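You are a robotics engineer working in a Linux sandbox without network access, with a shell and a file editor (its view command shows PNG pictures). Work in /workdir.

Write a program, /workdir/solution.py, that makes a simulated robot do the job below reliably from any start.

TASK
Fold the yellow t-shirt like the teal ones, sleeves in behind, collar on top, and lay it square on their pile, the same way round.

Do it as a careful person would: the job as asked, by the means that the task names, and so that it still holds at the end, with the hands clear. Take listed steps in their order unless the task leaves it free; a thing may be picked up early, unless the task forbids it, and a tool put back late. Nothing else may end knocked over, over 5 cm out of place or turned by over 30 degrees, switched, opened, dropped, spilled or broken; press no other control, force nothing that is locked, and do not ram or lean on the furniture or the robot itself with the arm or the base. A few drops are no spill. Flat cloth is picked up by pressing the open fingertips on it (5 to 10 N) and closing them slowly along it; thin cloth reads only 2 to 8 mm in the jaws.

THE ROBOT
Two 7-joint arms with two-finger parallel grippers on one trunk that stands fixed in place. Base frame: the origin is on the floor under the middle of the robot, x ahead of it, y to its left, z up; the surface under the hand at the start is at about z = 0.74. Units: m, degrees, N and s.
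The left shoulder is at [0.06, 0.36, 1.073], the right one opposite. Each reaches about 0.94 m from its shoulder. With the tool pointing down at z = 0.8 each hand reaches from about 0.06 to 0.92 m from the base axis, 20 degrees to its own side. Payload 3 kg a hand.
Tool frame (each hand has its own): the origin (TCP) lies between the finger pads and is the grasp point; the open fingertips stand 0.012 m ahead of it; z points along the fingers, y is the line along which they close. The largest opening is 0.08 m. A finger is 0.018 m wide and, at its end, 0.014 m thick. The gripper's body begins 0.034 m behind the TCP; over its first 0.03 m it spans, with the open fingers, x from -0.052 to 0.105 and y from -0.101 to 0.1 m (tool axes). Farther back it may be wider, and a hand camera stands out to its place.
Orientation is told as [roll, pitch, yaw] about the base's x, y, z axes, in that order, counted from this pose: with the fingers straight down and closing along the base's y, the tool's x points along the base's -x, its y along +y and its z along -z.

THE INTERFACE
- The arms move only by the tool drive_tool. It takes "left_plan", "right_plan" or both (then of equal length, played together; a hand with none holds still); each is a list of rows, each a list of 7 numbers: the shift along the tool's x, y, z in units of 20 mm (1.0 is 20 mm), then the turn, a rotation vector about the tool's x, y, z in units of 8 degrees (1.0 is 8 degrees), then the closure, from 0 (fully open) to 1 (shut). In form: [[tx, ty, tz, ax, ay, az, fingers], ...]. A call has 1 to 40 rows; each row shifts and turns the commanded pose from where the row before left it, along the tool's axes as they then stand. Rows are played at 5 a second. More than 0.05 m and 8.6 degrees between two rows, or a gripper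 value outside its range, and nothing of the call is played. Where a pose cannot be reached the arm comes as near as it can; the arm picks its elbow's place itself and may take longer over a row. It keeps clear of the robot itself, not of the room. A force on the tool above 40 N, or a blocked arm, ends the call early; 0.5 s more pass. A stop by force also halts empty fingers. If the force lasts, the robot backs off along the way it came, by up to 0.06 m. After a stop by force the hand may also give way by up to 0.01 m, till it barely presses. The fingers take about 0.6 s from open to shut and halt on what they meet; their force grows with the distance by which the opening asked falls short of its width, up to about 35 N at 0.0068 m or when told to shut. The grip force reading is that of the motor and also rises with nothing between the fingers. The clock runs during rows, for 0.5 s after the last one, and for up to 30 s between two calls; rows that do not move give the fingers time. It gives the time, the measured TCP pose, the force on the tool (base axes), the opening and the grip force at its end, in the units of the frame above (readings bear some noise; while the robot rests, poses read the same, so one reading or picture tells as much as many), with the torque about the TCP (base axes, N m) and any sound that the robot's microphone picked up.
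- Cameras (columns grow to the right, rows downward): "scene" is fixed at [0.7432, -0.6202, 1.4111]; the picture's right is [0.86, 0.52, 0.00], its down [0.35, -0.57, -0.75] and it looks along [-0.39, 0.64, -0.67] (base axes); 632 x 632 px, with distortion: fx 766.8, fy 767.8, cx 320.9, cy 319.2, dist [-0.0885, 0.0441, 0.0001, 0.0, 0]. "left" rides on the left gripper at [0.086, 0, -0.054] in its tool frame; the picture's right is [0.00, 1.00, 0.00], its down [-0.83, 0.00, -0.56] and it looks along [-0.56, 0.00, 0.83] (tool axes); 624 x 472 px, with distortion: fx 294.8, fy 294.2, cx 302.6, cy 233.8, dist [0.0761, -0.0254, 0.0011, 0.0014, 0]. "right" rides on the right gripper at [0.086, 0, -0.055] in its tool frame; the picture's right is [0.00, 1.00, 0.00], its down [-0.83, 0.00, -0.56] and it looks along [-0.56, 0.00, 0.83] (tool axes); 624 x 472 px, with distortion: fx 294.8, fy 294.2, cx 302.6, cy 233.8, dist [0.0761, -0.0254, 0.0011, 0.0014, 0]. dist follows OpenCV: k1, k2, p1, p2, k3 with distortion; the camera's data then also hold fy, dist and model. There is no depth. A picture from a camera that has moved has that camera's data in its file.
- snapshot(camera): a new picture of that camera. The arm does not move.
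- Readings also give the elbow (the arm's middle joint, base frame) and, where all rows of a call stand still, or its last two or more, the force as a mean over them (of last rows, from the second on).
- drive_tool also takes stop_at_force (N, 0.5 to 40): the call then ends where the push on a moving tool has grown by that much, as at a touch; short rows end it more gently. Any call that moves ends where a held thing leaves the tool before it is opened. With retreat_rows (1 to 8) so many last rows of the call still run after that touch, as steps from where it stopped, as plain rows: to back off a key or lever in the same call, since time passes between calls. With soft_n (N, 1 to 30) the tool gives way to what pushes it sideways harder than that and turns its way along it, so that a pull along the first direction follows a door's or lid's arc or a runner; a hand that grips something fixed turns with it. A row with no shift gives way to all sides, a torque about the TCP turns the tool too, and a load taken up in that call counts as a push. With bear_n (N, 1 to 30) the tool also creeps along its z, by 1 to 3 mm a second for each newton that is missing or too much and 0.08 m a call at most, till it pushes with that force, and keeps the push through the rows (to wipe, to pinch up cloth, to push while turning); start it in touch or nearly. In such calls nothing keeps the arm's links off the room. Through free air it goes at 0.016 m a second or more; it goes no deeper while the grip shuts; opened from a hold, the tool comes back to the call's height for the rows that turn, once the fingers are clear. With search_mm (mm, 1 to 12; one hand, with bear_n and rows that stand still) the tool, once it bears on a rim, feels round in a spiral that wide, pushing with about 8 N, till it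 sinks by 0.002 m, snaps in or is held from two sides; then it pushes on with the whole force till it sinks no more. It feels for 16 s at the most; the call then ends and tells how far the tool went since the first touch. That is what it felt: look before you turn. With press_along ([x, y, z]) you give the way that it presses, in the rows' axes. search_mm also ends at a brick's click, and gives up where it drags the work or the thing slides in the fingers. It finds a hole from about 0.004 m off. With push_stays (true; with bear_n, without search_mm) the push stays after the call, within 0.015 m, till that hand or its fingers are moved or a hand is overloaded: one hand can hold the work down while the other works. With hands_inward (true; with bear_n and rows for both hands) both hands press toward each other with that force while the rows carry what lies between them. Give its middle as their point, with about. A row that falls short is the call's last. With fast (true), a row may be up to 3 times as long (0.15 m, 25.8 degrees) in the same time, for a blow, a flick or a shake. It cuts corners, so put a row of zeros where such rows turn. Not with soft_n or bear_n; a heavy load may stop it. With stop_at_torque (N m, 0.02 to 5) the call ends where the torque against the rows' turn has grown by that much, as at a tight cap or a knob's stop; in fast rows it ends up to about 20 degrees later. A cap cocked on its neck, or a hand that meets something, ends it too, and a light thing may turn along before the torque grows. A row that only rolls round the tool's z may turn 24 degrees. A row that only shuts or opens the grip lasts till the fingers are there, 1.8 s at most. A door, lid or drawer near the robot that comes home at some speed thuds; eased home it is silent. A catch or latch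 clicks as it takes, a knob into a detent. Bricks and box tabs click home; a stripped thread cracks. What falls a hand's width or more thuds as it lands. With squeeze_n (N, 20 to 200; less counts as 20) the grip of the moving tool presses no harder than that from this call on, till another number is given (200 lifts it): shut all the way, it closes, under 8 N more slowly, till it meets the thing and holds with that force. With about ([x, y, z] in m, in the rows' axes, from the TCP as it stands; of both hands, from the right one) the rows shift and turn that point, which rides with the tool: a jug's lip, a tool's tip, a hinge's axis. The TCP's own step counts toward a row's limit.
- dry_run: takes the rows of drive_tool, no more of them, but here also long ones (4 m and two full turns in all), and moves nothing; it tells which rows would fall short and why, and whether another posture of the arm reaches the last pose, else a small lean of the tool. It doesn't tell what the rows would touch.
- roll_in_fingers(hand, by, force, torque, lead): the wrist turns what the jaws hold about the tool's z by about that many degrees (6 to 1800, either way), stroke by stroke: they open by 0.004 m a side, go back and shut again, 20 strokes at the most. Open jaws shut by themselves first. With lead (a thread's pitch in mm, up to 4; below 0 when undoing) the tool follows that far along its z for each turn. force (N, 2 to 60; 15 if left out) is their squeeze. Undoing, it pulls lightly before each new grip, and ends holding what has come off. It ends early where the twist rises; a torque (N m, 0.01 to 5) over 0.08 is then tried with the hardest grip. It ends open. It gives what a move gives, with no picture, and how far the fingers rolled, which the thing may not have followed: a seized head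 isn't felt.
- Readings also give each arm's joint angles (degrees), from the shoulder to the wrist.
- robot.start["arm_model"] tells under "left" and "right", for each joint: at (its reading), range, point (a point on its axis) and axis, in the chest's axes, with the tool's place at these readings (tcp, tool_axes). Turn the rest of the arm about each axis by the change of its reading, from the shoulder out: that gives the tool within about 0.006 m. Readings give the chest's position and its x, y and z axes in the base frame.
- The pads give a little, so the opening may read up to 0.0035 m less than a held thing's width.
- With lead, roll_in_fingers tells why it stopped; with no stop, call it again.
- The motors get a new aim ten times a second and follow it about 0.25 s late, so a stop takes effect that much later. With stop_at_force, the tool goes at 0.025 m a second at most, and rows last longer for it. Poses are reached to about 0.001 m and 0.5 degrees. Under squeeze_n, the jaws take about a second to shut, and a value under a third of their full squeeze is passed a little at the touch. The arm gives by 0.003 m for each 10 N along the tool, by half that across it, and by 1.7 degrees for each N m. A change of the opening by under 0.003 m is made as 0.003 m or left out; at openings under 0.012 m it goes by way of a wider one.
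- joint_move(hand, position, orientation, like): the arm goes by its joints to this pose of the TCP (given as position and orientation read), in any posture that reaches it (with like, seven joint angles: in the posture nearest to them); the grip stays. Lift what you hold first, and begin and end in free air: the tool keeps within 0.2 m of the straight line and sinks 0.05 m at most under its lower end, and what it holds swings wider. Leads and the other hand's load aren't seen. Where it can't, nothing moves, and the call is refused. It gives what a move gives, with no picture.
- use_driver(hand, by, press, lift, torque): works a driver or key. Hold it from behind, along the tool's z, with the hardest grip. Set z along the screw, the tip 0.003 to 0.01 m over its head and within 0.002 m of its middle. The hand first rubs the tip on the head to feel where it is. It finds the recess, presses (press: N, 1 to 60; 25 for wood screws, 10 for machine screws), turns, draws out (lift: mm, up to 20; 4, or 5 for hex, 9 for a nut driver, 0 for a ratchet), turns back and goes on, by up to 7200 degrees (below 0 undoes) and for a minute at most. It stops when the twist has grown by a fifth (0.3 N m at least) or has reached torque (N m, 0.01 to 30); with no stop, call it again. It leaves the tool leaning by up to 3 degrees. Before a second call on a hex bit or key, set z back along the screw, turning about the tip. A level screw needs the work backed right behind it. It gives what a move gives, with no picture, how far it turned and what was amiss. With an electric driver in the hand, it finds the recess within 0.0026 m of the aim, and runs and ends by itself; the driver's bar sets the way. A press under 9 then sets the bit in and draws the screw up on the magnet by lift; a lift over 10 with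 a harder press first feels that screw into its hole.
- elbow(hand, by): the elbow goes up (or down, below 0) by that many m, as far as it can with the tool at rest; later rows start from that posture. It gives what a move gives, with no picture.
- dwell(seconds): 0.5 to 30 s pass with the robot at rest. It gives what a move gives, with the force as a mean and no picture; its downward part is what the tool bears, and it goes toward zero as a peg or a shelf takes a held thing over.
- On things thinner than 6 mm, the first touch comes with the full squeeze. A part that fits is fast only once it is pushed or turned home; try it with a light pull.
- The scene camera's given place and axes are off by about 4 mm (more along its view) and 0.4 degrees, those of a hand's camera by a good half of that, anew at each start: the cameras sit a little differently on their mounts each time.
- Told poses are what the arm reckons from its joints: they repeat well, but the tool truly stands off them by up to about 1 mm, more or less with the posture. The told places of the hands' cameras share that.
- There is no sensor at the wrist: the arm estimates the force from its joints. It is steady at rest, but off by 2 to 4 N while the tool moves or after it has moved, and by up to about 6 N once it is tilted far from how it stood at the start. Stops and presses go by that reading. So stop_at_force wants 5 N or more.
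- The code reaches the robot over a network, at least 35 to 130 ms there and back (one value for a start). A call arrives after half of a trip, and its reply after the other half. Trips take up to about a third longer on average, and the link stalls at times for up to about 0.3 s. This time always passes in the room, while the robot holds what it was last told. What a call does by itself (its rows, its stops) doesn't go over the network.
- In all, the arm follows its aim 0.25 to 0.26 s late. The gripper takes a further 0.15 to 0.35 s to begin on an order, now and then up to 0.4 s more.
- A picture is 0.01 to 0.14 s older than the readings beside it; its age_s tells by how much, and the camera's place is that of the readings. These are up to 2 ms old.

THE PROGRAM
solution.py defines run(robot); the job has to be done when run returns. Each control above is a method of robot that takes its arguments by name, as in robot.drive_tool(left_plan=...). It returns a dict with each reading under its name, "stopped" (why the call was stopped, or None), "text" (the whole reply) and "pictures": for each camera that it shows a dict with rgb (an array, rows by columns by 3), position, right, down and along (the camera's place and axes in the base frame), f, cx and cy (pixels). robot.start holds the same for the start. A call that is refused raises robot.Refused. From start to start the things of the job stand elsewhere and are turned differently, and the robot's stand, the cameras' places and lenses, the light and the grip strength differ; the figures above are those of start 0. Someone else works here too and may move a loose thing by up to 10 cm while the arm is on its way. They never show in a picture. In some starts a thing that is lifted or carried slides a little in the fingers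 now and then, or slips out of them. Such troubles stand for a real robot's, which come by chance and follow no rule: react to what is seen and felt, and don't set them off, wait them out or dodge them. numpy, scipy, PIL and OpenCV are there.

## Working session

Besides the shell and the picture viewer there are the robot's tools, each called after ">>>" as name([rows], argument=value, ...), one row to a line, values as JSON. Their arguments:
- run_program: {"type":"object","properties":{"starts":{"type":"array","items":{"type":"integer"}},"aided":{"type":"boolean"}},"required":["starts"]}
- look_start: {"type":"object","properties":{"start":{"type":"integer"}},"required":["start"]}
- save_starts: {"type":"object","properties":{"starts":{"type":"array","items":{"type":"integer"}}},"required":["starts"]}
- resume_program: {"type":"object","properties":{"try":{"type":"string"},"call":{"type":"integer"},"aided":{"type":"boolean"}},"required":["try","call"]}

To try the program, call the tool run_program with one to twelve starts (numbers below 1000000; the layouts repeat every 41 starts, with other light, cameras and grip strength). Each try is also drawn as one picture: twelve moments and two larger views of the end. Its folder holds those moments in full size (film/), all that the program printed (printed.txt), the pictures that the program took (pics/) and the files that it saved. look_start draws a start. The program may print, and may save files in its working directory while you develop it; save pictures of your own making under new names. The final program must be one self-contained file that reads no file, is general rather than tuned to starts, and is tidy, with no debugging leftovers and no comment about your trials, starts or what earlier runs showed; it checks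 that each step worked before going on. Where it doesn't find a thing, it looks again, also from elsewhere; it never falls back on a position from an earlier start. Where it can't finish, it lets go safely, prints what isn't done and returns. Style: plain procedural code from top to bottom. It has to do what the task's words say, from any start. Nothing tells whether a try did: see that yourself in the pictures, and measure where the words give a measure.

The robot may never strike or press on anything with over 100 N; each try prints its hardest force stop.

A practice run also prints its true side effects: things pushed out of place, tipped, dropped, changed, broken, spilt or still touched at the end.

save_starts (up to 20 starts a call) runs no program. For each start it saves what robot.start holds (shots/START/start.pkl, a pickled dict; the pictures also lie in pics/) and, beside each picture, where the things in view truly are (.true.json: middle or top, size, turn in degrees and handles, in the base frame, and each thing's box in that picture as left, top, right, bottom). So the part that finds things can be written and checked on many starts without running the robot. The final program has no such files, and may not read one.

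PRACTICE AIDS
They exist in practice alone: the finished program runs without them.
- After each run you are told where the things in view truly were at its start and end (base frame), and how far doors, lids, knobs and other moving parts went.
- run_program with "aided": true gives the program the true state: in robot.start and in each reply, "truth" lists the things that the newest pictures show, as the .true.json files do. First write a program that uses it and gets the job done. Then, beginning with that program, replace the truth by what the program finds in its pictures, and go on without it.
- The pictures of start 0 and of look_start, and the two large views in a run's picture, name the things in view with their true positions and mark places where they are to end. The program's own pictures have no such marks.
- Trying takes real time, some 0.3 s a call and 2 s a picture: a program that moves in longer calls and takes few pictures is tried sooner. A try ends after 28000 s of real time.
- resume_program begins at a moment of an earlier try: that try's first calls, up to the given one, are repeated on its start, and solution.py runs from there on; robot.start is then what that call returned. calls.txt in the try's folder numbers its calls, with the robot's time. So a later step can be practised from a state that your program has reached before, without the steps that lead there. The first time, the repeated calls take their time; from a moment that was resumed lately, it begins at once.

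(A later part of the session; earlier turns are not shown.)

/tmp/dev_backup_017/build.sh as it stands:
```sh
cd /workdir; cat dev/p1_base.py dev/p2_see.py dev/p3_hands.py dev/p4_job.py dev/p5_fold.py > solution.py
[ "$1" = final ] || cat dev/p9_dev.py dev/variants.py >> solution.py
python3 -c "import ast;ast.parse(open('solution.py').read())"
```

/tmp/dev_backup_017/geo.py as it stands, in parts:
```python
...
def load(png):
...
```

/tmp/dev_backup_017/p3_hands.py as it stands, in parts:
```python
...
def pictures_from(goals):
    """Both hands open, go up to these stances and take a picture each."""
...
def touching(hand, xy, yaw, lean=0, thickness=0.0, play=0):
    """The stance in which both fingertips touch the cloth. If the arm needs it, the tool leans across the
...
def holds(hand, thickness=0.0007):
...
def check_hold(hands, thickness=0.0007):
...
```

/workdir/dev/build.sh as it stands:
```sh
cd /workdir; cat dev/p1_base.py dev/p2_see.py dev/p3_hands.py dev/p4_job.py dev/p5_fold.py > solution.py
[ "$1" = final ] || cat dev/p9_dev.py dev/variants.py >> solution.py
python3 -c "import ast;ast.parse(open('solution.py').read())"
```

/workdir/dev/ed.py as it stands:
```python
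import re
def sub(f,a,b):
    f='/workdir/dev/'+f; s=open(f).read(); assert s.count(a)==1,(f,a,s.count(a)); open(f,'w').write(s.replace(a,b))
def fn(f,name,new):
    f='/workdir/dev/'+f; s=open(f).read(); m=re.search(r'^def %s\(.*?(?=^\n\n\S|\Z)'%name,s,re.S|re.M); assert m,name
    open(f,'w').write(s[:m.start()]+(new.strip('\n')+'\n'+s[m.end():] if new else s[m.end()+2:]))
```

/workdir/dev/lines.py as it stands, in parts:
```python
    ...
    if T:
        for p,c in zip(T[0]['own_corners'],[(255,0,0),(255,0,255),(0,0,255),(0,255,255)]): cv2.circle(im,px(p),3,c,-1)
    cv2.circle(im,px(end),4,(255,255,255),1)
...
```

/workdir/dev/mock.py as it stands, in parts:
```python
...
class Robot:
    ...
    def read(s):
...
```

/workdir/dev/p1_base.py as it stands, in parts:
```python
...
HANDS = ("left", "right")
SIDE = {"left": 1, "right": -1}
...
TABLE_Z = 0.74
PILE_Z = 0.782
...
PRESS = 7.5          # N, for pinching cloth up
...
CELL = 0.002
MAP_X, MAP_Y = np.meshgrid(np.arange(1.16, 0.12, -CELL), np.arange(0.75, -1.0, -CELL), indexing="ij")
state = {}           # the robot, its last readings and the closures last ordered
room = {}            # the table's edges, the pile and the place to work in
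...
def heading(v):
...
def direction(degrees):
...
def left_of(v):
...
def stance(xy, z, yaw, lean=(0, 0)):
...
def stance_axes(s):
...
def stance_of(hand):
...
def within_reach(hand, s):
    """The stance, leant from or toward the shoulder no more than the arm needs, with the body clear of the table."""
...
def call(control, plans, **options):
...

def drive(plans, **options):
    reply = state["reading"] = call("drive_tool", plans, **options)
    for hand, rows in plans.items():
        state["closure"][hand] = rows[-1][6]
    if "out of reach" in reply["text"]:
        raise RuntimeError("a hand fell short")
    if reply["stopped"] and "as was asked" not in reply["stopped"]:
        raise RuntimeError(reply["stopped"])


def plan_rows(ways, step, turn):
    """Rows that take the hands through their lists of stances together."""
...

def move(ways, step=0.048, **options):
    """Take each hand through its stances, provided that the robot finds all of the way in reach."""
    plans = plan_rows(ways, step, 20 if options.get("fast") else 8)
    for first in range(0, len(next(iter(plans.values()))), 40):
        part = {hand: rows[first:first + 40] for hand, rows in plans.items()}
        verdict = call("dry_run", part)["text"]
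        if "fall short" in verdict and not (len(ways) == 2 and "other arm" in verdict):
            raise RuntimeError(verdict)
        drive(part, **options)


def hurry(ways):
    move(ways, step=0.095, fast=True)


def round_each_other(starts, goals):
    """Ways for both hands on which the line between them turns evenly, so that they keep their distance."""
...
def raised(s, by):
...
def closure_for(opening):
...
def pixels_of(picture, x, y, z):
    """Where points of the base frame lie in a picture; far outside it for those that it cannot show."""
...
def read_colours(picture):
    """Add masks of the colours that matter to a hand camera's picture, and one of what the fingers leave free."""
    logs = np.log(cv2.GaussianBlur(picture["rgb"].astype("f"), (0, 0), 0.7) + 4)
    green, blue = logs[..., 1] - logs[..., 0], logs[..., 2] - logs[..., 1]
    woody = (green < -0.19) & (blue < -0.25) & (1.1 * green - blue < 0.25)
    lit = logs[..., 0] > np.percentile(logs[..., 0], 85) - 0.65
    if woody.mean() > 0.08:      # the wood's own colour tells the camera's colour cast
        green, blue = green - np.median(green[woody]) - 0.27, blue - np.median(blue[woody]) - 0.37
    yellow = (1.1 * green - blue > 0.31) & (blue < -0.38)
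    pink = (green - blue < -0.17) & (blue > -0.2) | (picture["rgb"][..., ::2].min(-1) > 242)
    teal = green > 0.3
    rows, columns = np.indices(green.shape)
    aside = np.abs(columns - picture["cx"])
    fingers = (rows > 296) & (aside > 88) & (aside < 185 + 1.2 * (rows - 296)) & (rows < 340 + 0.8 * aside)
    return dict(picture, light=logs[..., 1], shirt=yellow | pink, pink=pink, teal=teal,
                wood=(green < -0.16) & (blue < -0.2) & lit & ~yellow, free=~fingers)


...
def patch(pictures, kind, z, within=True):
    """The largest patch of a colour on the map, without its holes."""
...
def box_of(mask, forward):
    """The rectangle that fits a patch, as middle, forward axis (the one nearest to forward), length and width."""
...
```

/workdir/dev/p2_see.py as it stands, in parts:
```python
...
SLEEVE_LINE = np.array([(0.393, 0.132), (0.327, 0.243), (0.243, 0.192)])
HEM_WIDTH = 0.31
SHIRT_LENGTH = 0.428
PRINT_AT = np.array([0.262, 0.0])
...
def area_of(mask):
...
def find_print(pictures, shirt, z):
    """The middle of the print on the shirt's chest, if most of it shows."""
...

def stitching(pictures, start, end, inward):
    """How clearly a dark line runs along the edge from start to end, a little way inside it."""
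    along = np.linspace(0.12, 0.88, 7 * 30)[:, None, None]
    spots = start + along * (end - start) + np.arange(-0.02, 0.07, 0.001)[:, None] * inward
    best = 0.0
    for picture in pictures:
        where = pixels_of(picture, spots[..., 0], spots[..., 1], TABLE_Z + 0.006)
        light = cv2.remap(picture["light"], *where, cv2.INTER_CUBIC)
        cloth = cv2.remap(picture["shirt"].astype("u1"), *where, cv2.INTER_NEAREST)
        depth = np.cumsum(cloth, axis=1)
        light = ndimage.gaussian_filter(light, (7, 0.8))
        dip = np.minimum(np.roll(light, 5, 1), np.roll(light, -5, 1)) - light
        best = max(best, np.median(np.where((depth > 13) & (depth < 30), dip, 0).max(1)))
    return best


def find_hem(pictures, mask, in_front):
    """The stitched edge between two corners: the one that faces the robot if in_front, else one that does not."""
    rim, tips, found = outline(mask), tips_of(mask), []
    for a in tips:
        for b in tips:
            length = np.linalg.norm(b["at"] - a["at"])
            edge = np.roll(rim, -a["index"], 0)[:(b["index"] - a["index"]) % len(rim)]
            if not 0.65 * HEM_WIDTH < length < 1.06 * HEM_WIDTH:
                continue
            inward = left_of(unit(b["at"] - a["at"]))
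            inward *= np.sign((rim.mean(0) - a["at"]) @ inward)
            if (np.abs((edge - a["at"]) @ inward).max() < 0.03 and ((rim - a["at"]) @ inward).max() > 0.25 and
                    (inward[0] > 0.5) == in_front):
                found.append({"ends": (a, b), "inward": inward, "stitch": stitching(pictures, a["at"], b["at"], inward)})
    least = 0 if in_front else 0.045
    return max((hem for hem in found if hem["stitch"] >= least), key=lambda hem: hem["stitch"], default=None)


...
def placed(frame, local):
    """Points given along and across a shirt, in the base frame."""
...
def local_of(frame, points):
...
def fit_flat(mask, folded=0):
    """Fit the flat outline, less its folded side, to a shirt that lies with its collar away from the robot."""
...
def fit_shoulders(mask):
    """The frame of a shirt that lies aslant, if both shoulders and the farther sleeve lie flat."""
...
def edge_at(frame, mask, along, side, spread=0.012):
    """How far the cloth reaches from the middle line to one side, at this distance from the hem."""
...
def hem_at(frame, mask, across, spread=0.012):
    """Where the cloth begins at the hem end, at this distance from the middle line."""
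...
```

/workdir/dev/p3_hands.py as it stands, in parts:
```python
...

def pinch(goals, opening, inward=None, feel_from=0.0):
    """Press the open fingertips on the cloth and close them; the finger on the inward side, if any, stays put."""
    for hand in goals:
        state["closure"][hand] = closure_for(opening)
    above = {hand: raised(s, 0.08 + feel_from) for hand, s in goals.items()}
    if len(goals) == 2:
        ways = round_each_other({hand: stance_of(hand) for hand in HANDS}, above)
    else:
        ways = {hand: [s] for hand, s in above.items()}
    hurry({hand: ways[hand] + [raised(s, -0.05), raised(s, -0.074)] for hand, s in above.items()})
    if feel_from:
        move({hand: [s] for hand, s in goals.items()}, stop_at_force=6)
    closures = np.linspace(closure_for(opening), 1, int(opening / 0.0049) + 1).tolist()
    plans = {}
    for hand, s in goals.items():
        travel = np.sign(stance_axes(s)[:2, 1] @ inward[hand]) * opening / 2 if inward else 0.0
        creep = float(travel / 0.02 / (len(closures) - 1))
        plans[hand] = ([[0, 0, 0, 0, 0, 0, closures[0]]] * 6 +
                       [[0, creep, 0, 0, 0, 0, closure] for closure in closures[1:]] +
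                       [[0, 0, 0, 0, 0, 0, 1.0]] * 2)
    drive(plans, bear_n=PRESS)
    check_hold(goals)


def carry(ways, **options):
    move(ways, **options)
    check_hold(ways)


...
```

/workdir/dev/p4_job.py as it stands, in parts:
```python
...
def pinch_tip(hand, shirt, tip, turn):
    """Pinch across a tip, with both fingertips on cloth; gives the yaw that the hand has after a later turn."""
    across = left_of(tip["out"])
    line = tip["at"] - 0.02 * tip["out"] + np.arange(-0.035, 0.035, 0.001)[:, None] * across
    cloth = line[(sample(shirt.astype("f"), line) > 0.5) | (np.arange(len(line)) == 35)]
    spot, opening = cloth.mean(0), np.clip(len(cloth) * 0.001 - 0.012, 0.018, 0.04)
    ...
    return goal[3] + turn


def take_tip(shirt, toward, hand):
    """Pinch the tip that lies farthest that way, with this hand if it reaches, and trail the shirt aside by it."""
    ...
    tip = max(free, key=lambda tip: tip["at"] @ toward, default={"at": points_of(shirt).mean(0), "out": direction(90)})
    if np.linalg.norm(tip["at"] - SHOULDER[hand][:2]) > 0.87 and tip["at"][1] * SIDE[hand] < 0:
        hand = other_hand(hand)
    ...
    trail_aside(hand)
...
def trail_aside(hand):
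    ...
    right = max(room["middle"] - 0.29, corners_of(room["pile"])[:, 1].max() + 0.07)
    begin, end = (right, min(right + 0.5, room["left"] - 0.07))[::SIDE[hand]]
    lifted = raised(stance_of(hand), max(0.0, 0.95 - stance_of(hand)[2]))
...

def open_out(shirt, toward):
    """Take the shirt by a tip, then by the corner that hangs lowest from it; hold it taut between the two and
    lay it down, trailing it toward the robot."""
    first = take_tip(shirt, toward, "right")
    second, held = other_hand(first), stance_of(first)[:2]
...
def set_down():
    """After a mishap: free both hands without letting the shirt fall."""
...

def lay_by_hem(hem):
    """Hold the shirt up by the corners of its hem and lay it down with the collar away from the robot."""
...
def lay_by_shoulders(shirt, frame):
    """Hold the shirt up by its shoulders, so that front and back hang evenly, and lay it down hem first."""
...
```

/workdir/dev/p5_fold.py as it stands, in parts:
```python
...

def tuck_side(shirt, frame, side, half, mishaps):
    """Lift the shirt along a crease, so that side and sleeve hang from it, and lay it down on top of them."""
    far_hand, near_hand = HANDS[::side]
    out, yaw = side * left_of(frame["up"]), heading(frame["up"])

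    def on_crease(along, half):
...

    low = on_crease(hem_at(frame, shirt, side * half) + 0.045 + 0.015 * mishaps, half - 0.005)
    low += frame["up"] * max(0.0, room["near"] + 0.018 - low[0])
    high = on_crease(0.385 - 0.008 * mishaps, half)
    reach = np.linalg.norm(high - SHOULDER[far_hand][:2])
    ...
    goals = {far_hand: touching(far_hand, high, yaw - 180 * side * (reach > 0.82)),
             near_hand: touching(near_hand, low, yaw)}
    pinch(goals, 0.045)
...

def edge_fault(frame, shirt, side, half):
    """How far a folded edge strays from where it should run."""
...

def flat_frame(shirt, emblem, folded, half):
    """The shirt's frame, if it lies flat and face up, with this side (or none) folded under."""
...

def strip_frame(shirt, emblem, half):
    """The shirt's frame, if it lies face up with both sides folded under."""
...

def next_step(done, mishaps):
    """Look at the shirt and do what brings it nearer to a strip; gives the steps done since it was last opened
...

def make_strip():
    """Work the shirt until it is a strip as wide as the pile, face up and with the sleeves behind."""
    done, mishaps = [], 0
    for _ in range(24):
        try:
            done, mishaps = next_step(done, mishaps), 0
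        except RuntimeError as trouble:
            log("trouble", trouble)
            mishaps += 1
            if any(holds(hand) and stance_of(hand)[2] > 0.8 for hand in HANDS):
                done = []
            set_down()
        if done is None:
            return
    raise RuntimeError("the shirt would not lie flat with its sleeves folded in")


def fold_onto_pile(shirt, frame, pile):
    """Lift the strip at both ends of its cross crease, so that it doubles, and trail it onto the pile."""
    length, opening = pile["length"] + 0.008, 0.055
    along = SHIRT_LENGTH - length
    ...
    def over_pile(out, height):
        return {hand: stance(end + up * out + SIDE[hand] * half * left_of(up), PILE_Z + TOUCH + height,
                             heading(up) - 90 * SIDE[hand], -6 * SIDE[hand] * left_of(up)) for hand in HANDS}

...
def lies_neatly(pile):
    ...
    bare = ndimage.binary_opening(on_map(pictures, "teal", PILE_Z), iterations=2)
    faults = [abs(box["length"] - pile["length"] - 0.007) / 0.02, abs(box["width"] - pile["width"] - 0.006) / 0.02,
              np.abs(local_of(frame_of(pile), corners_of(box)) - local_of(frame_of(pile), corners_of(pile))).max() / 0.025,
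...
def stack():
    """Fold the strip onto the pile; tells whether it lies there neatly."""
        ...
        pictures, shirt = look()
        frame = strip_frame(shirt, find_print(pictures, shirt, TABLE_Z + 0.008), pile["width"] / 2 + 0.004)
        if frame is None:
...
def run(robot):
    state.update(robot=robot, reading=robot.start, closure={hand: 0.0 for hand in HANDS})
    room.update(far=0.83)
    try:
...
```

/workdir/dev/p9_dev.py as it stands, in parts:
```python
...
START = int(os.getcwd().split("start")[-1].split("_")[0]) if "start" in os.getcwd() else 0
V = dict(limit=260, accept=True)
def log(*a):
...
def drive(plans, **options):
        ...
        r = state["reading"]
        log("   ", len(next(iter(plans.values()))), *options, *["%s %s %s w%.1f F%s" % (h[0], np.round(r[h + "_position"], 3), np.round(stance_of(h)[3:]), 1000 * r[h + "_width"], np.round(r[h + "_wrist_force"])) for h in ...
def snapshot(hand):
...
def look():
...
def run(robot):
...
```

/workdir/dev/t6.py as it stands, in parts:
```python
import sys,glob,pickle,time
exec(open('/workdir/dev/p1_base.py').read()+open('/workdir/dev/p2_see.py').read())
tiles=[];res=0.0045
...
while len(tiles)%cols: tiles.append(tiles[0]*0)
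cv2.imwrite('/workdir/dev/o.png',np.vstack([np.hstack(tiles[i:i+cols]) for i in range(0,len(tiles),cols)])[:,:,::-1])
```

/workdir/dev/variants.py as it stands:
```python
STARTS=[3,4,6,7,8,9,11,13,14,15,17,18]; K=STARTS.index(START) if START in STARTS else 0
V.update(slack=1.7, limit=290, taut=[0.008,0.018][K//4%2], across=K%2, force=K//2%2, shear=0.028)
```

```bash
cd /workdir && cat > dev/t7.py <<'E'
import sys,glob,pickle,time
exec(open('/workdir/dev/p1_base.py').read()+open('/workdir/dev/p2_see.py').read())
out=[]
for f in sorted(glob.glob('/workdir/runs/01[78]_start*/l[01][0-9].pkl')):
    pics,T,rm,did=pickle.load(open(f,'rb'))
    if did!='open_out': continue
    pics=[read_colours(p) for p in pics]; m=patch(pics,'shirt',.746); F=fit_shoulders(m)
    if not F: continue
    c=np.array(T['own_corners'])[:,:2]; up=(c[3]-c[2])@left_of(F['up'])>0
    out.append((f,F,up))
pickle.dump(out,open('/tmp/tri.pkl','wb'))
tiles=[]
for f,F,up in sorted(out,key=lambda o:o[2]):
    pics=[read_colours(p) for p in pickle.load(open(f,'rb'))[0]]
    v,u=np.meshgrid(np.arange(0.45,0.32,-.0008),np.arange(.09,-.09,-.0008),indexing='ij'); P=placed(F,np.stack([v,u],-1))
    im=cv2.remap(pics[0]['rgb'],*pixels_of(pics[0],P[...,0],P[...,1],.746),cv2.INTER_CUBIC)
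    for vv in (.36,.38,.40): cv2.line(im,(0,int((.45-vv)/.0008)),(20,int((.45-vv)/.0008)),(0,0,255))
    cv2.putText(im,f[15:17]+':'+f.split('start')[1][:-4]+' %d'%up,(3,12),0,.42,(255,255,255)); tiles.append(im)
cols=7
while len(tiles)%cols: tiles.append(tiles[0]*0)
cv2.imwrite('/workdir/dev/o.png',np.vstack([np.hstack(tiles[i:i+cols]) for i in range(0,len(tiles),cols)])[:,:,::-1])
E
python3 dev/t7.py; python3 - <<'E'
import glob,pickle
exec(open('/workdir/dev/p1_base.py').read()+open('/workdir/dev/p2_see.py').read())
for r,s,l in [(18,17,7),(18,8,5),(18,6,4),(18,7,3),(18,13,3),(18,15,3),(18,18,3),(18,14,4),(17,39,2),(17,19,4),(17,1,4),(17,27,7),(17,10,2),(17,5,2)]:
    pics=[read_colours(p) for p in pickle.load(open('/workdir/runs/%03d_start%d/l%02d.pkl'%(r,s,l),'rb'))[0]]
    m=patch(pics,'shirt',.746); F=fit_flat(m); o=[]
    for p in pics:
        for loc in [(0.262,0.035),(0.1,0),(0.1,0.2)]:
            P=placed(F,loc); c,w=pixels_of(p,P[0],P[1],.746); o.append(p['rgb'][int(w)-2:int(w)+3,int(c)-2:int(c)+3].mean((0,1)).astype(int))
        o.append(round(area_of(patch([p],'pink',.748,m)),4))
    print(s,*o)
E
```

```text
17 [254 221 220] [249 218  98] [157 120  83] 0.0018 [246 193 199] [227 189  78] [120  84  51] 0.0093
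8 [254 245 254] [253 232 109] [193 151 114] 0.0092 [252 217 242] [228 201  94] [145 111  76] 0.0091
6 [201 142 148] [179 148  57] [136 105  73] 0.0098 [208 146 150] [181 149  57] [136 100  63] 0.0095
7 [247 182 203] [212 181  81] [137 107  84] 0.0096 [240 173 192] [204 172  76] [137 104  76] 0.0097
13 [253 211 218] [242 209  88] [208 169 122] 0.0091 [237 187 196] [210 181  75] [172 136  86] 0.0095
15 [254 217 226] [249 207  90] [162 124  94] 0.0083 [247 191 203] [226 192  82] [140 104  72] 0.0093
18 [242 180 188] [214 175  71] [143 108  76] 0.009 [245 174 174] [213 173  68] [138  99  62] 0.0088
14 [238 208 195] [223 202  85] [160 134  94] 0.0087 [249 193 197] [222 186  74] [155 118  76] 0.0088
39 [254 254 254] [254 254 144] [233 191 154] 0.0093 [253 220 235] [254 225 103] [157 114  77] 0.0079
19 [246 194 212] [218 185  82] [162 131  96] 0.0093 [231 167 180] [194 161  68] [138 103  67] 0.0097
1 [254 226 240] [246 209  92] [208 166 125] 0.0085 [254 206 219] [238 199  87] [180 135  86] 0.0089
27 [254 200 208] [202 169  69] [171 139 102] 0.0097 [236 189 211] [189 165  76] [144 116  79] 0.0094
10 [169 111  71] [243 198  82] [217 169 124] 0.0085 [160 104  70] [218 178  71] [184 135  84] 0.0083
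5 [254 199 209] [240 194  87] [165 126  89] 0.0095 [225 169 185] [175 155  68] [119  98  66] 0.0098
```

View /workdir/dev/o.png

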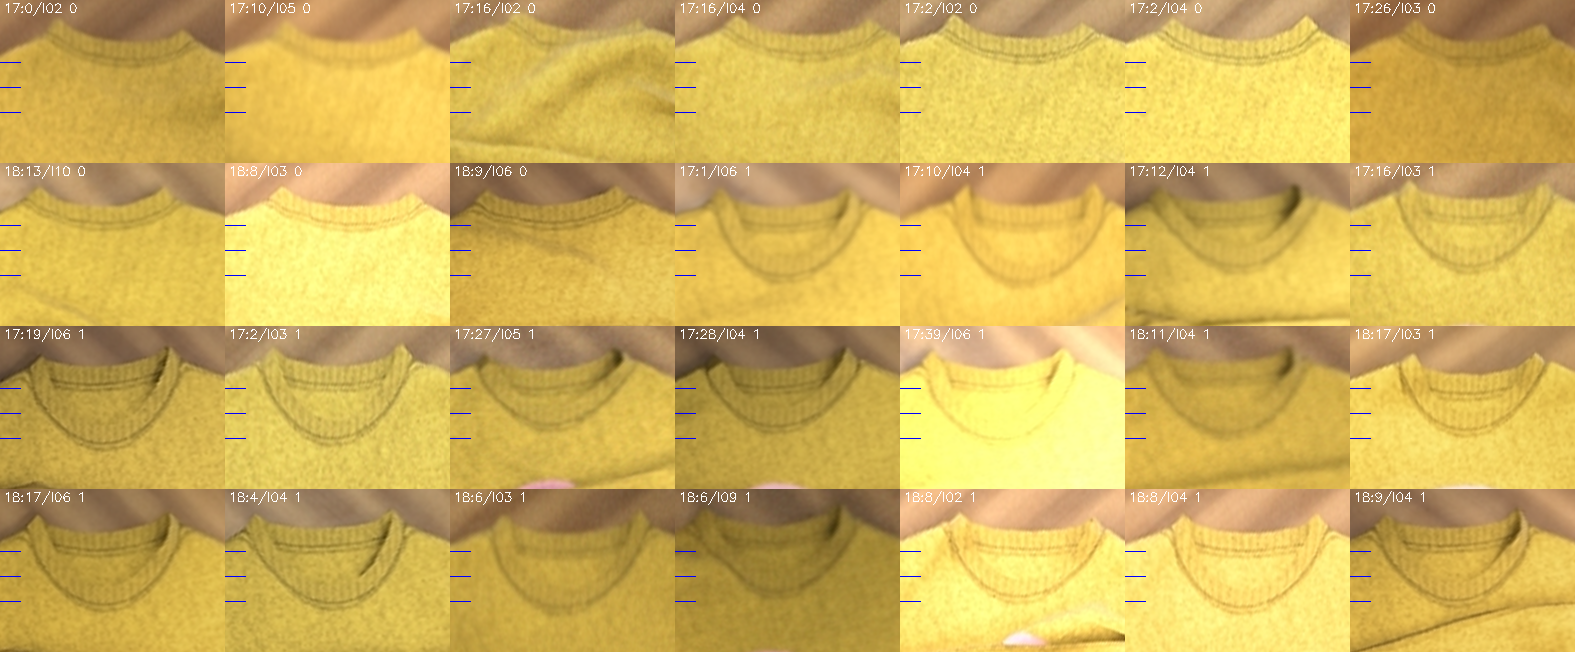

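```bash
cd /workdir && for s in 3 6 7 8 13 14 15 18; do echo "-- $s"; grep -E "flat|strip|==" runs/018_start$s/log.txt | grep -B1 -E "== (tuck|push|fold)" | grep -E "flat|strip" | cut -c1-90; done; python3 - <<'E'
exec(open('dev/ed.py').read())
sub('p1_base.py','''    pink = (green - blue < -0.17) & (blue > -0.2) | (picture["rgb"][..., ::2].min(-1) > 242)
''','''    glaring = (picture["rgb"][..., 0] > 246) & (picture["rgb"][..., 2] > 195) & (logs[..., 1] - logs[..., 2] < 0.09)
    pink = (green - blue < -0.17) & (blue > -0.2) | glaring
''')
sub('p1_base.py','light=logs[..., 1]','light=logs[..., 1:].mean(-1)')
fn('p2_see.py','stitching','''
def neckline(pictures, frame):
    """How clearly the deep, stitched neckline of the shirt's front shows, as a dark arc under the collar."""
    bottom, middle, across = np.meshgrid(np.arange(0.342, 0.381, 0.001), np.arange(-0.02, 0.021, 0.002),
                                         np.arange(-0.034, 0.035, 0.001), indexing="ij")
    spots = placed(frame, np.stack([bottom + 14 * across ** 2, middle + across], -1))
    scores = []
    for picture in pictures:
        column, row = pixels_of(picture, spots[..., 0], spots[..., 1], TABLE_Z + 0.006)
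        light = ndimage.gaussian_filter(ndimage.map_coordinates(picture["light"], [row, column], order=1), (0.7, 0, 4))
        scores.append(np.median(np.minimum(light[10:], light[:-10]) - light[5:-5], axis=2).max())
    return np.mean(scores)
''')
fn('p2_see.py','find_hem','')
import pickle
exec(open('/workdir/dev/p1_base.py').read()+open('/workdir/dev/p2_see.py').read())
o={0:[],1:[]}
for f,F,up in pickle.load(open('/tmp/tri.pkl','rb')):
    pics=[read_colours(p) for p in pickle.load(open(f,'rb'))[0]]
    o[int(up)].append('%.3f/%.3f(%.4f)'%(neckline(pics[:1],F),neckline(pics[1:],F),area_of(patch(pics,'pink',.748,patch(pics,'shirt',.746)))))
print(o)
E
grep -A3 "LOOK 2" runs/018_start8/log.txt; python3 -c "
import pickle;print(pickle.load(open('runs/018_start7/l09.pkl','rb'))[2])"
```

```text
-- 3
220.3 flat 0 [0.801 0.647 0.376 0.392 0.   ] [ 0.273 -0.001]
263.0 flat 1 [0.321 0.319 0.427 0.31  0.598] [ 0.27  -0.012]
287.6 strip [0.132 0.582 0.877 1.131] 0.1952
-- 6
185.7 flat 0 [0.303 0.427 0.32  0.23  0.   ] [0.253 0.004]
210.9 flat 1 [0.321 0.338 0.286 0.306 0.364] [0.254 0.005]
219.4 flat 1 [0.323 0.319 0.291 0.315 0.355] [0.254 0.005]
226.8 flat 1 [0.311 0.335 0.289 0.275 0.447] [0.254 0.004]
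-- 7
106.6 flat 0 [0.267 0.469 0.166 0.243 0.   ] [ 0.264 -0.005]
131.6 flat 1 [0.164 0.128 0.196 0.274 0.257] [ 0.261 -0.005]
155.4 strip [0.132 0.335 0.326 0.406] 0.1924
176.2 strip [0.131 0.357 0.374 0.395] 0.1924
-- 8
237.5 flat 0 [0.439 0.561 0.224 0.04  0.   ] [0.256 0.003]
262.6 flat 1 [0.226 0.281 0.265 0.177 0.27 ] [0.255 0.003]
287.1 strip [0.079 0.482 0.217 0.314] 0.1838
-- 13
106.0 flat 0 [0.382 0.501 0.188 0.138 0.   ] [0.257 0.002]
125.2 flat 1 [0.337 0.48  0.1   0.19  0.087] [0.259 0.001]
145.3 strip [0.019 0.203 0.567 0.838] 0.1754
162.6 strip [0.032 0.199 0.492 0.902] 0.1755
-- 14
81.9 flat 0 [0.84  0.652 0.813 0.696 0.   ] [ 0.285 -0.01 ]
117.1 flat 0 [0.747 0.537 0.726 0.458 0.   ] [ 0.282 -0.014]
149.7 flat 1 [0.641 0.65  0.634 0.213 0.593] [ 0.28  -0.014]
158.7 flat 1 [0.662 0.702 0.706 0.229 0.574] [ 0.282 -0.016]
180.0 strip [0.412 0.237 0.854 1.184] 0.2007
210.9 strip [0.397 0.263 0.824 1.194] 0.1998
-- 15
123.4 flat 0 [0.27  0.292 0.306 0.211 0.   ] [ 0.265 -0.009]
140.5 flat 0 [0.643 0.536 0.118 0.069 0.   ] [ 0.265 -0.002]
162.3 flat 1 [0.246 0.176 0.279 0.179 0.578] [ 0.262 -0.008]
171.8 flat 1 [0.241 0.159 0.274 0.129 0.578] [ 0.261 -0.008]
-- 18
113.0 flat 0 [0.441 0.376 0.325 0.563 0.   ] [ 0.271 -0.001]
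136.3 flat 1 [0.425 0.396 0.241 0.39  0.18 ] [ 0.269 -0.002]
160.5 strip [0.197 0.384 0.406 0.602] 0.1854
183.6 strip [0.196 0.387 0.408 0.625] 0.1855
{0: ['0.009/0.003(0.0000)', '0.003/0.005(0.0000)', '0.007/0.017(0.0000)', '0.010/0.014(0.0000)', '0.014/0.006(0.0000)', '0.007/0.007(0.0000)', '0.006/0.007(0.0000)', '0.007/0.004(0.0000)', '0.008/0.011(0.0000)', '0.012/0.010(0.0000)'], 1: ['0.057/0.060(0.0087)', '0.059/0.079(0.0072)', '0.053/0.060(0.0000)', '0.063/0.069(0.0000)', '0.073/0.080(0.0078)', '0.077/0.053(0.0089)', '0.061/0.067(0.0000)', '0.075/0.072(0.0012)', '0.039/0.053(0.0089)', '0.059/0.056(0.0000)', '0.075/0.070(0.0087)', '0.074/0.071(0.0055)', '0.075/0.065(0.0000)', '0.054/0.082(0.0013)', '0.058/0.078(0.0089)', '0.065/0.065(0.0000)', '0.074/0.073(0.0035)', '0.074/0.057(0.0000)']}
116.1 LOOK 2 (0.776, 0.58)
116.1 area 0.0826 None False ['open']
116.1 == open_out
119.3     4 fast l [0.382 0.5   1.12 ] [-0.  0. -0.] w79.9 F[-1. -0.  1.] 
{'far': np.float64(0.9379999999999997), 'near': np.float64(0.3459999999999992), 'left': np.float64(0.46999999999999975), 'pile': {'middle': array([ 0.66164231, -0.52016227]), 'up': array([0.85808291, 0.51351117]), 'length': np.float64(0.21747094592127067), 'width': np.float64(0.1789537844384067)}, 'middle': 0.0, 'front': np.float64(0.38099999999999923)}
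```

```bash
cd /workdir && cat dev/t3.py; python3 - <<'E'
exec(open('dev/ed.py').read())
fn('p4_job.py','lay_by_hem','')
sub('p2_see.py','HEM_WIDTH = 0.31\n','')
sub('p2_see.py','''def neckline(pictures, frame):
    """How clearly the deep, stitched neckline of the shirt's front shows, as a dark arc under the collar."""''','''def shows_front(pictures, frame):
    """Whether the deep, stitched neckline of the shirt's front shows, as a dark arc under the collar."""''')
sub('p2_see.py','    return np.mean(scores)\n','    return np.mean(scores) > 0.028\n')
fn('p1_base.py','drive','''
def drive(plans, **options):
    reply = state["reading"] = call("drive_tool", plans, **options)
    for hand, rows in plans.items():
        state["closure"][hand] = rows[-1][6]
    if reply["stopped"] and "as was asked" not in reply["stopped"]:
        raise RuntimeError(reply["stopped"])
''')
fn('p1_base.py','move','''
def move(ways, step=0.048, **options):
    """Take each hand through its stances, provided that the robot finds all of the way in reach."""
    plans, hindered = plan_rows(ways, step, 20 if options.get("fast") else 8), False
    for first in range(0, len(next(iter(plans.values()))), 40):
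        part = {hand: rows[first:first + 40] for hand, rows in plans.items()}
        verdict = call("dry_run", part)["text"]
        if "fall short" in verdict and "other arm" not in verdict:
            raise RuntimeError(verdict)
        drive(part, **options)
        hindered |= "out of reach" in state["reading"]["text"]
    for hand, way in ways.items():
        if hindered and np.linalg.norm((stance_of(hand) - within_reach(hand, way[-1]))[:3]) > 0.008:
            raise RuntimeError("the %s hand fell short" % hand)
''')
fn('p3_hands.py','pinch','''
def pinch(goals, opening, inward=None, feel_from=0.0):
    """Press the open fingertips on the cloth and close them; the finger on the inward side, if any, stays put."""
    for hand in goals:
        state["closure"][hand] = closure_for(opening)
    above = {hand: raised(s, 0.08 + feel_from) for hand, s in goals.items()}
    if len(goals) == 2:
        ways = round_each_other({hand: stance_of(hand) for hand in HANDS}, above)
    else:
        ways = {hand: [s] for hand, s in above.items()}
    hurry({hand: ways[hand] + [raised(s, -0.05), raised(s, -0.074)] for hand, s in above.items()})
    if feel_from:
        move({hand: [s] for hand, s in goals.items()}, stop_at_force=6)
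    sides = {hand: np.sign(stance_axes(s)[:2, 1] @ inward[hand]) if inward else 0 for hand, s in goals.items()}
    for settling in (6, 1, 1):
        closures = np.linspace(closure_for(opening), 1, int(opening / 0.0049) + 2).tolist()
        creep = opening / 2 / 0.02 / (len(closures) - 1)
        try:
            drive({hand: [[0, 0, 0, 0, 0, 0, closures[0]]] * settling +
                         [[0, float(side * creep), 0, 0, 0, 0, closure] for closure in closures[1:]] +
                         [[0, 0, 0, 0, 0, 0, 1.0]] * 2 for hand, side in sides.items()}, bear_n=PRESS)
            break
        except RuntimeError as stop:
            if "left the tool" not in str(stop):     # a fold that collapses between the fingers feels like a loss
                raise
            opening = max(0.0, min(state["reading"][hand + "_width"] for hand in goals) - 0.007)
    check_hold(goals)
''')
sub('p4_job.py','line = tip["at"] - 0.02 * tip["out"] + np','line = tip["at"] - (0.02 + 0.012 * (state["mishaps"] % 3)) * tip["out"] + np')
sub('p4_job.py','min(right + 0.5, room["left"] - 0.07)','min(right + 0.5, room["middle"] + 0.26, room["left"] - 0.07)')
sub('p4_job.py','> 0.87 and tip','> 0.885 and tip')
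sub('p5_fold.py','def tuck_side(shirt, frame, side, half, mishaps):','def tuck_side(shirt, frame, side):')
sub('p5_fold.py','''    far_hand, near_hand = HANDS[::side]
''','''    far_hand, near_hand = HANDS[::side]
    half, mishaps = strip_half(), state["mishaps"]
''')
sub('p5_fold.py','near_hand: touching(near_hand, low, yaw)}','near_hand: touching(near_hand, low, yaw, V["near_lean"])}')
sub('p5_fold.py','+ 0.045 + 0.015 * mishaps, half - 0.005)','+ 0.028 + 0.008 * mishaps, half - 0.005)')
sub('p5_fold.py','0.385 - 0.008 * mishaps','0.385 - 0.005 * mishaps')
sub('p5_fold.py','def tuck_side(','''def strip_half():
    """Half the width to fold the shirt to; the folds give a little when it is lifted."""
    return room["pile"]["width"] / 2 - V["narrow"]


def tuck_side(''')
fn('p5_fold.py','edge_fault','''
def edge_fault(frame, shirt, side):
    """How far a folded edge strays from where it should run."""
    return max(abs(edge_at(frame, shirt, along, side) - strip_half()) for along in np.linspace(0.04, 0.37, 8))
''')
fn('p5_fold.py','flat_frame','''
def flat_frame(shirt, emblem, folded):
    """The shirt's frame, if it lies flat and face up, with this side (or none) folded under."""
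    if emblem is None:
        return None
    frame = fit_flat(shirt, folded)
    faults = [frame["gaps"].mean() / 0.0058, frame["gaps"].max() / 0.022,
              np.abs(local_of(frame, emblem) - PRINT_AT).max() / 0.016,
              max(abs(hem_at(frame, shirt, across)) for across in (-0.06, 0, 0.06)) / 0.025,
              edge_fault(frame, shirt, folded) / 0.018 if folded else 0]
    log("flat", folded, np.array(faults), local_of(frame, emblem))
    return frame if max(faults) < 1 else None
''')
fn('p5_fold.py','strip_frame','''
def strip_frame(shirt, emblem, leeway=1.0):
    """The shirt's frame, if it lies face up with both sides folded under."""
    if emblem is None:
        return None
    strip = box_of(shirt, (1, 0))
    frame = {"origin": strip["middle"] + strip["up"] * (strip["length"] / 2 - SHIRT_LENGTH), "up": strip["up"]}
    faults = [abs(strip["length"] - SHIRT_LENGTH) / 0.03, np.abs(local_of(frame, emblem) - PRINT_AT).max() / 0.018,
              edge_fault(frame, shirt, 1) / 0.017, edge_fault(frame, shirt, -1) / 0.017]
    log("strip", np.array(faults), strip["width"])
    return frame if max(faults) < leeway else None
''')
fn('p5_fold.py','next_step','''
def next_step(done):
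    """Look at the shirt and do what brings it nearer to a strip; gives the steps done since it was last opened
    out, or None if it is a strip already."""
    pictures, shirt = look()
    emblem = find_print(pictures, shirt, TABLE_Z + 0.008)
    if strip_frame(shirt, emblem):
        return None
    log("area", area_of(shirt), emblem, done)
    if state["mishaps"] >= 3:
        open_out(shirt, direction(100 * state["mishaps"] - 75), "right")
        return ["open"]
    for folded, side in ((1, -1), (0, 1)):
        frame = flat_frame(shirt, emblem, folded)
        if frame and done.count("tuck") < 3:
            tuck_side(shirt, frame, side)
            return done + ["tuck"]
    frame = fit_flat(shirt) if done == ["open", "shoulders"] else fit_shoulders(shirt)
    if frame and shows_front(pictures, frame):
        lay_by_shoulders(shirt, frame)
        return done + ["shoulders"]
    # A hand that takes a corner of the shirt's other side turns the shirt over.
    if frame and done == ["open"]:
        hand = HANDS[int(frame["up"][1] < 0)]
        open_out(shirt, direction(heading(frame["up"]) - 55 * SIDE[hand]), hand)
    elif done == ["open"]:
        open_out(shirt, direction(22 * (area_of(patch(pictures, "pink", TABLE_Z, shirt)) > 0.002)), "right")
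    elif done:
        open_out(shirt, direction(-135), "right")
    else:
        open_out(shirt, *V["first"])
    return ["open"]
''')
fn('p5_fold.py','make_strip','''
def make_strip():
    """Work the shirt until it is a strip as wide as the pile, face up and with the sleeves behind."""
    done = []
    for _ in range(24):
        try:
            done, state["mishaps"] = next_step(done), 0
        except RuntimeError as trouble:
            log("trouble", trouble)
            state["mishaps"] += 1
            if any(holds(hand) and stance_of(hand)[2] > PILE_Z + 0.06 for hand in HANDS):
                done = []
            set_down()
        if done is None:
            return
    raise RuntimeError("the shirt would not lie flat with its sleeves folded in")
''')
sub('p5_fold.py','TABLE_Z + 0.008), pile["width"] / 2 + 0.004)','TABLE_Z + 0.008), 1.3)')
sub('p5_fold.py','closure={hand: 0.0 for hand in HANDS})\n    room','closure={hand: 0.0 for hand in HANDS}, mishaps=0)\n    room')
sub('p5_fold.py','pile["length"] + 0.008, 0.055','pile["length"] + V["long"], 0.055')
sub('p5_fold.py','-6 * SIDE[hand] * left_of(up)','-V["splay"] * SIDE[hand] * left_of(up)')
sub('p5_fold.py','pile["length"] - 0.007) / 0.02, abs(box["width"] - pile["width"] - 0.006) / 0.02','pile["length"] - 0.012) / 0.022, abs(box["width"] - pile["width"] - 0.01) / 0.022')
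sub('p9_dev.py','r["stopped"] or "")','r["stopped"] or "", *[l[:200] for l in r["text"].split("\\n") if "out of reach" in l])')
E
```

```text
import json,glob,pickle,time
exec(open('solution.py').read())
out=[]
for s in range(40):
    th=sum([json.load(open(f))['things'] for f in glob.glob(f'shots/{s}/pics/*.true.json')],[])
    t=[t for t in th if t['name'].startswith('fold')]
    if not t: continue
    t=max(t,key=lambda t:t['centre'][2]); c=np.array(t['centre'][:2]); up=direction(t['yaw']+90)
    st=pickle.load(open(f'shots/{s}/start.pkl','rb'))
    tb=find_table([read_colours(st['pictures'][h]) for h in HANDS]); room.update(tb); room['near']=tb['far']-.585
    t0=time.time(); p=dict(middle=c,up=up,length=.214,width=.177); w=way_into_reach(p,0.)
    e=corners_of(p)[:,1].max(); q=corners_of(dict(p,middle=w[-1]))
    print('%2d near %.2f left %.2f hd %3.0f'%(s,room['near'],room['left'],t['yaw']+90),*np.round(w,2),'mid %.2f'%max(0,e+.27,e+w[-1][1]-c[1]+.135),np.linalg.norm(q[[0,3]]-SHOULDER['left'][:2],axis=1).round(2))
print(time.time()-t0)
```

```bash
cd /workdir && python3 - <<'E'
exec(open('dev/ed.py').read())
sub('p4_job.py','def open_out(shirt, toward):','def open_out(shirt, toward, hand):')
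sub('p4_job.py','take_tip(shirt, toward, "right")','take_tip(shirt, toward, hand)')
s=open('dev/t3.py').read()
s=s.replace("print(time.time()-t0)","    out.append([s]+[round(float(x),3) for x in (room['near'],max(0,e+.27,e+w[-1][1]-c[1]+.135),*w[-1],t['yaw']+90,*c)])\nopen('dev/layouts.py','w').write('LAYOUTS=%r\\n'%out)")
open('dev/t3.py','w').write(s)
open('dev/kintest.py','w').write('''
K=(START//41)%12
V.update(limit=900,taut=0.012,narrow=0.004,long=0.018,splay=15,near_lean=0)
def mask_of(frame,pts):
    P=placed(frame,np.r_[pts,(np.array(pts)*[1,-1])[::-1]]); m=np.zeros(MAP_X.shape,'u1')
    return cv2.fillPoly(m,[np.c_[(MAP_Y[0,0]-P[:,1])/CELL,(MAP_X[0,0]-P[:,0])/CELL].round().astype('i4')],1)>0
def check_hold(*a): pass
def peek(): pass
def snapshot(h): pass
_d2=drive
def drive(plans,**o):
    if 'bear_n' in o: return
    _d2(plans,**o)
    if "out of reach" in state["reading"]["text"]: state["hind"]=state.get("hind",0)+1; log("elbows",state["reading"]["left_elbow"],state["reading"]["right_elbow"])
def up():
    pictures_from({hand: stance((room["near"] + 0.13, room["middle"] + 0.17 * SIDE[hand]), 1.17, 0, (-8, 0)) for hand in HANDS})
def attempt(name,f,*a):
    state["hind"]=0
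    try: f(*a); r="ok"
    except RuntimeError as e: r=str(e)[:150]
    log("RESULT",name,r,state["hind"])
    try: up()
    except RuntimeError as e: log("RESULT up",str(e)[:150])
def run(robot):
    global TABLE_Z,PILE_Z
    state.update(robot=robot, reading=robot.start, closure={hand: 0.0 for hand in HANDS}, mishaps=0)
    TABLE_Z+=0.03; PILE_Z+=0.025
    for s,near,mid,px,py,hd,*_ in LAYOUTS[K::12]:
        room.update(near=near,far=min(near+.585,FAR),middle=mid,front=max(near+.035,.34)); up()
        frame={"origin":np.array([room["front"],mid+0.01]),"up":direction(-2)}
        flat=mask_of(frame,[(0,.155),(.39,.155),(.428,.05)]); strip=mask_of(frame,[(0,.085),(.41,.085),(.428,.05)])
        for V["near_lean"] in (0,14):
            for side in (1,-1): attempt("L%d tuck%d lean%d"%(s,side,V["near_lean"]),tuck_side,flat,frame,side)
        for V["splay"] in (10,18):
            attempt("L%d fold splay%d"%(s,V["splay"]),fold_onto_pile,strip,frame,dict(middle=np.array([px,py]),up=direction(hd),length=.214,width=.177))
''')
E
sh dev/build.sh; python3 dev/t3.py
```

```text
Traceback (most recent call last):
  File "/workdir/dev/t3.py", line 2, in <module>
    exec(open('solution.py').read())
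    ~~~~^^^^^^^^^^^^^^^^^^^^^^^^^^^^
  File "<string>", line 1048, in <module>
KeyError: 'lay_by_hem'
```

```bash
cd /workdir && sed -i 's/ lay_by_hem / /' dev/p9_dev.py && sh dev/build.sh; python3 dev/t3.py
```

```text
 0 near 0.34 left 0.32 hd  27 [ 0.7 -0.6] [ 0.57 -0.35] mid 0.00 [0.81 0.78]
 1 near 0.45 left 0.52 hd   1 [ 0.68 -0.34] [ 0.65 -0.34] [ 0.64 -0.26] mid 0.02 [0.87 0.71]
 2 near 0.24 left 0.37 hd  -9 [ 0.59 -0.58] [ 0.49 -0.57] [ 0.53 -0.35] mid 0.00 [0.87 0.71]
 3 near 0.25 left 0.42 hd  -8 [ 0.55 -0.55] [ 0.58 -0.29] mid 0.00 [0.86 0.7 ]
 4 near 0.40 left 0.47 hd   9 [ 0.62 -0.37] [ 0.61 -0.31] mid 0.00 [0.86 0.74]
 5 near 0.25 left 0.32 hd  -2 [ 0.45 -0.63] [ 0.46 -0.43] mid 0.00 [0.87 0.76]
 6 near 0.34 left 0.47 hd  22 [ 0.54 -0.44] [ 0.51 -0.38] mid 0.00 [0.81 0.77]
 7 near 0.35 left 0.47 hd  29 [ 0.66 -0.52] [ 0.57 -0.35] mid 0.00 [0.8  0.77]
 8 near 0.35 left 0.42 hd  21 [ 0.6  -0.42] [ 0.58 -0.35] mid 0.00 [0.83 0.76]
 9 near 0.35 left 0.31 hd  10 [ 0.56 -0.65] [ 0.52 -0.39] mid 0.00 [0.85 0.76]
10 near 0.39 left 0.57 hd  16 [ 0.74 -0.31] [ 0.71 -0.21] mid 0.07 [0.87 0.74]
11 near 0.34 left 0.52 hd -20 [ 0.53 -0.41] [ 0.59 -0.26] mid 0.00 [0.87 0.68]
12 near 0.45 left 0.32 hd  18 [ 0.67 -0.52] [ 0.61 -0.33] mid 0.00 [0.85 0.77]
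13 near 0.29 left 0.57 hd  23 [ 0.54 -0.4 ] [ 0.53 -0.37] mid 0.00 [0.8  0.76]
14 near 0.35 left 0.42 hd  -8 [ 0.65 -0.42] [ 0.66 -0.36] [ 0.53 -0.35] mid 0.00 [0.87 0.71]
15 near 0.39 left 0.48 hd  33 [ 0.62 -0.48] [ 0.67 -0.45] [ 0.59 -0.32] mid 0.00 [0.79 0.77]
16 near 0.30 left 0.52 hd  11 [ 0.57 -0.34] mid 0.03 [0.85 0.75]
17 near 0.29 left 0.37 hd  17 [ 0.65 -0.57] [ 0.58 -0.35] mid 0.00 [0.84 0.76]
18 near 0.24 left 0.47 hd -13 [ 0.55 -0.44] [ 0.58 -0.28] mid 0.00 [0.87 0.69]
19 near 0.34 left 0.31 hd -27 [ 0.55 -0.66] [ 0.67 -0.41] [ 0.5  -0.32] mid 0.00 [0.87 0.68]
20 near 0.29 left 0.37 hd  -3 [ 0.57 -0.56] [ 0.59 -0.3 ] mid 0.00 [0.86 0.71]
21 near 0.39 left 0.42 hd  14 [ 0.65 -0.48] [ 0.61 -0.35] mid 0.00 [0.87 0.78]
22 near 0.34 left 0.47 hd -22 [ 0.68 -0.45] [ 0.53 -0.39] [ 0.59 -0.24] mid 0.01 [0.87 0.67]
23 near 0.35 left 0.32 hd  21 [ 0.53 -0.55] [ 0.58 -0.53] [ 0.53 -0.38] mid 0.00 [0.82 0.77]
24 near 0.24 left 0.46 hd -15 [ 0.49 -0.39] [ 0.5  -0.35] mid 0.00 [0.87 0.7 ]
26 near 0.25 left 0.32 hd  34 [ 0.44 -0.52] [ 0.49 -0.48] [ 0.42 -0.38] mid 0.00 [0.73 0.76]
27 near 0.46 left 0.52 hd -21 [ 0.72 -0.35] [ 0.6 -0.3] [ 0.66 -0.16] mid 0.10 [0.87 0.66]
28 near 0.40 left 0.32 hd -26 [ 0.58 -0.57] [ 0.7  -0.34] [ 0.56 -0.27] mid 0.00 [0.87 0.67]
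29 near 0.35 left 0.52 hd -20 [ 0.69 -0.36] [ 0.51 -0.3 ] mid 0.03 [0.85 0.66]
30 near 0.44 left 0.52 hd  15 [ 0.65 -0.31] mid 0.08 [0.87 0.77]
31 near 0.34 left 0.47 hd -31 [ 0.69 -0.36] [ 0.53 -0.26] mid 0.04 [0.85 0.64]
32 near 0.34 left 0.47 hd  22 [ 0.6  -0.51] [ 0.55 -0.38] mid 0.00 [0.83 0.78]
33 near 0.24 left 0.37 hd   2 [ 0.58 -0.58] [ 0.58 -0.34] mid 0.00 [0.87 0.74]
34 near 0.44 left 0.47 hd  19 [ 0.67 -0.46] [ 0.63 -0.33] mid 0.00 [0.86 0.77]
35 near 0.35 left 0.42 hd   5 [ 0.52 -0.42] [ 0.52 -0.38] mid 0.00 [0.85 0.74]
36 near 0.35 left 0.42 hd  -1 [ 0.51 -0.5 ] [ 0.51 -0.38] mid 0.00 [0.86 0.74]
37 near 0.35 left 0.52 hd -27 [ 0.53 -0.36] [ 0.5  -0.35] [ 0.53 -0.29] mid 0.03 [0.87 0.67]
38 near 0.29 left 0.47 hd  22 [ 0.62 -0.35] [ 0.6  -0.31] mid 0.05 [0.82 0.75]
39 near 0.44 left 0.52 hd  12 [ 0.8  -0.44] [ 0.74 -0.15] mid 0.10 [0.86 0.71]
```

```bash
cd /workdir && cp dev/variants.py dev/variants_018.py && (echo "FAR=1.03"; cat dev/layouts.py dev/kintest.py) > dev/variants.py && sh dev/build.sh && python3 dev/mock.py 53 006_start11/survey | grep -E "RESULT|Error|Trace" | tail -8
```

```text
Traceback (most recent call last):
  File "/workdir/dev/mock.py", line 34, in <module>
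    t=time.time(); S.run(Robot(['/workdir/runs/'+a+'.pkl' for a in sys.argv[2:]])); print(open('log.txt').read(),time.time()-t)
                   ~~~~~^^^^^^^^^^^^^^^^^^^^^^^^^^^^^^^^^^^^^^^^^^^^^^^^^^^^^^^^^^
  File "/workdir/solution.py", line 1090, in run
    for side in (1,-1): attempt("L%d tuck%d lean%d"%(s,side,V["near_lean"]),tuck_side,flat,frame,side)
                        ~~~~~~~^^^^^^^^^^^^^^^^^^^^^^^^^^^^^^^^^^^^^^^^^^^^^^^^^^^^^^^^^^^^^^^^^^^^^^^
  File "/workdir/solution.py", line 1076, in attempt
    try: f(*a); r="ok"
         ~^^^^
  File "/workdir/solution.py", line 1045, in g
    return f(*a, **k)
  File "/workdir/solution.py", line 713, in tuck_side
    half, mishaps = strip_half(), state["mishaps"]
                    ~~~~~~~~~~^^
  File "/workdir/solution.py", line 707, in strip_half
    return room["pile"]["width"] / 2 - V["narrow"]
           ~~~~^^^^^^^^
KeyError: 'pile'
```

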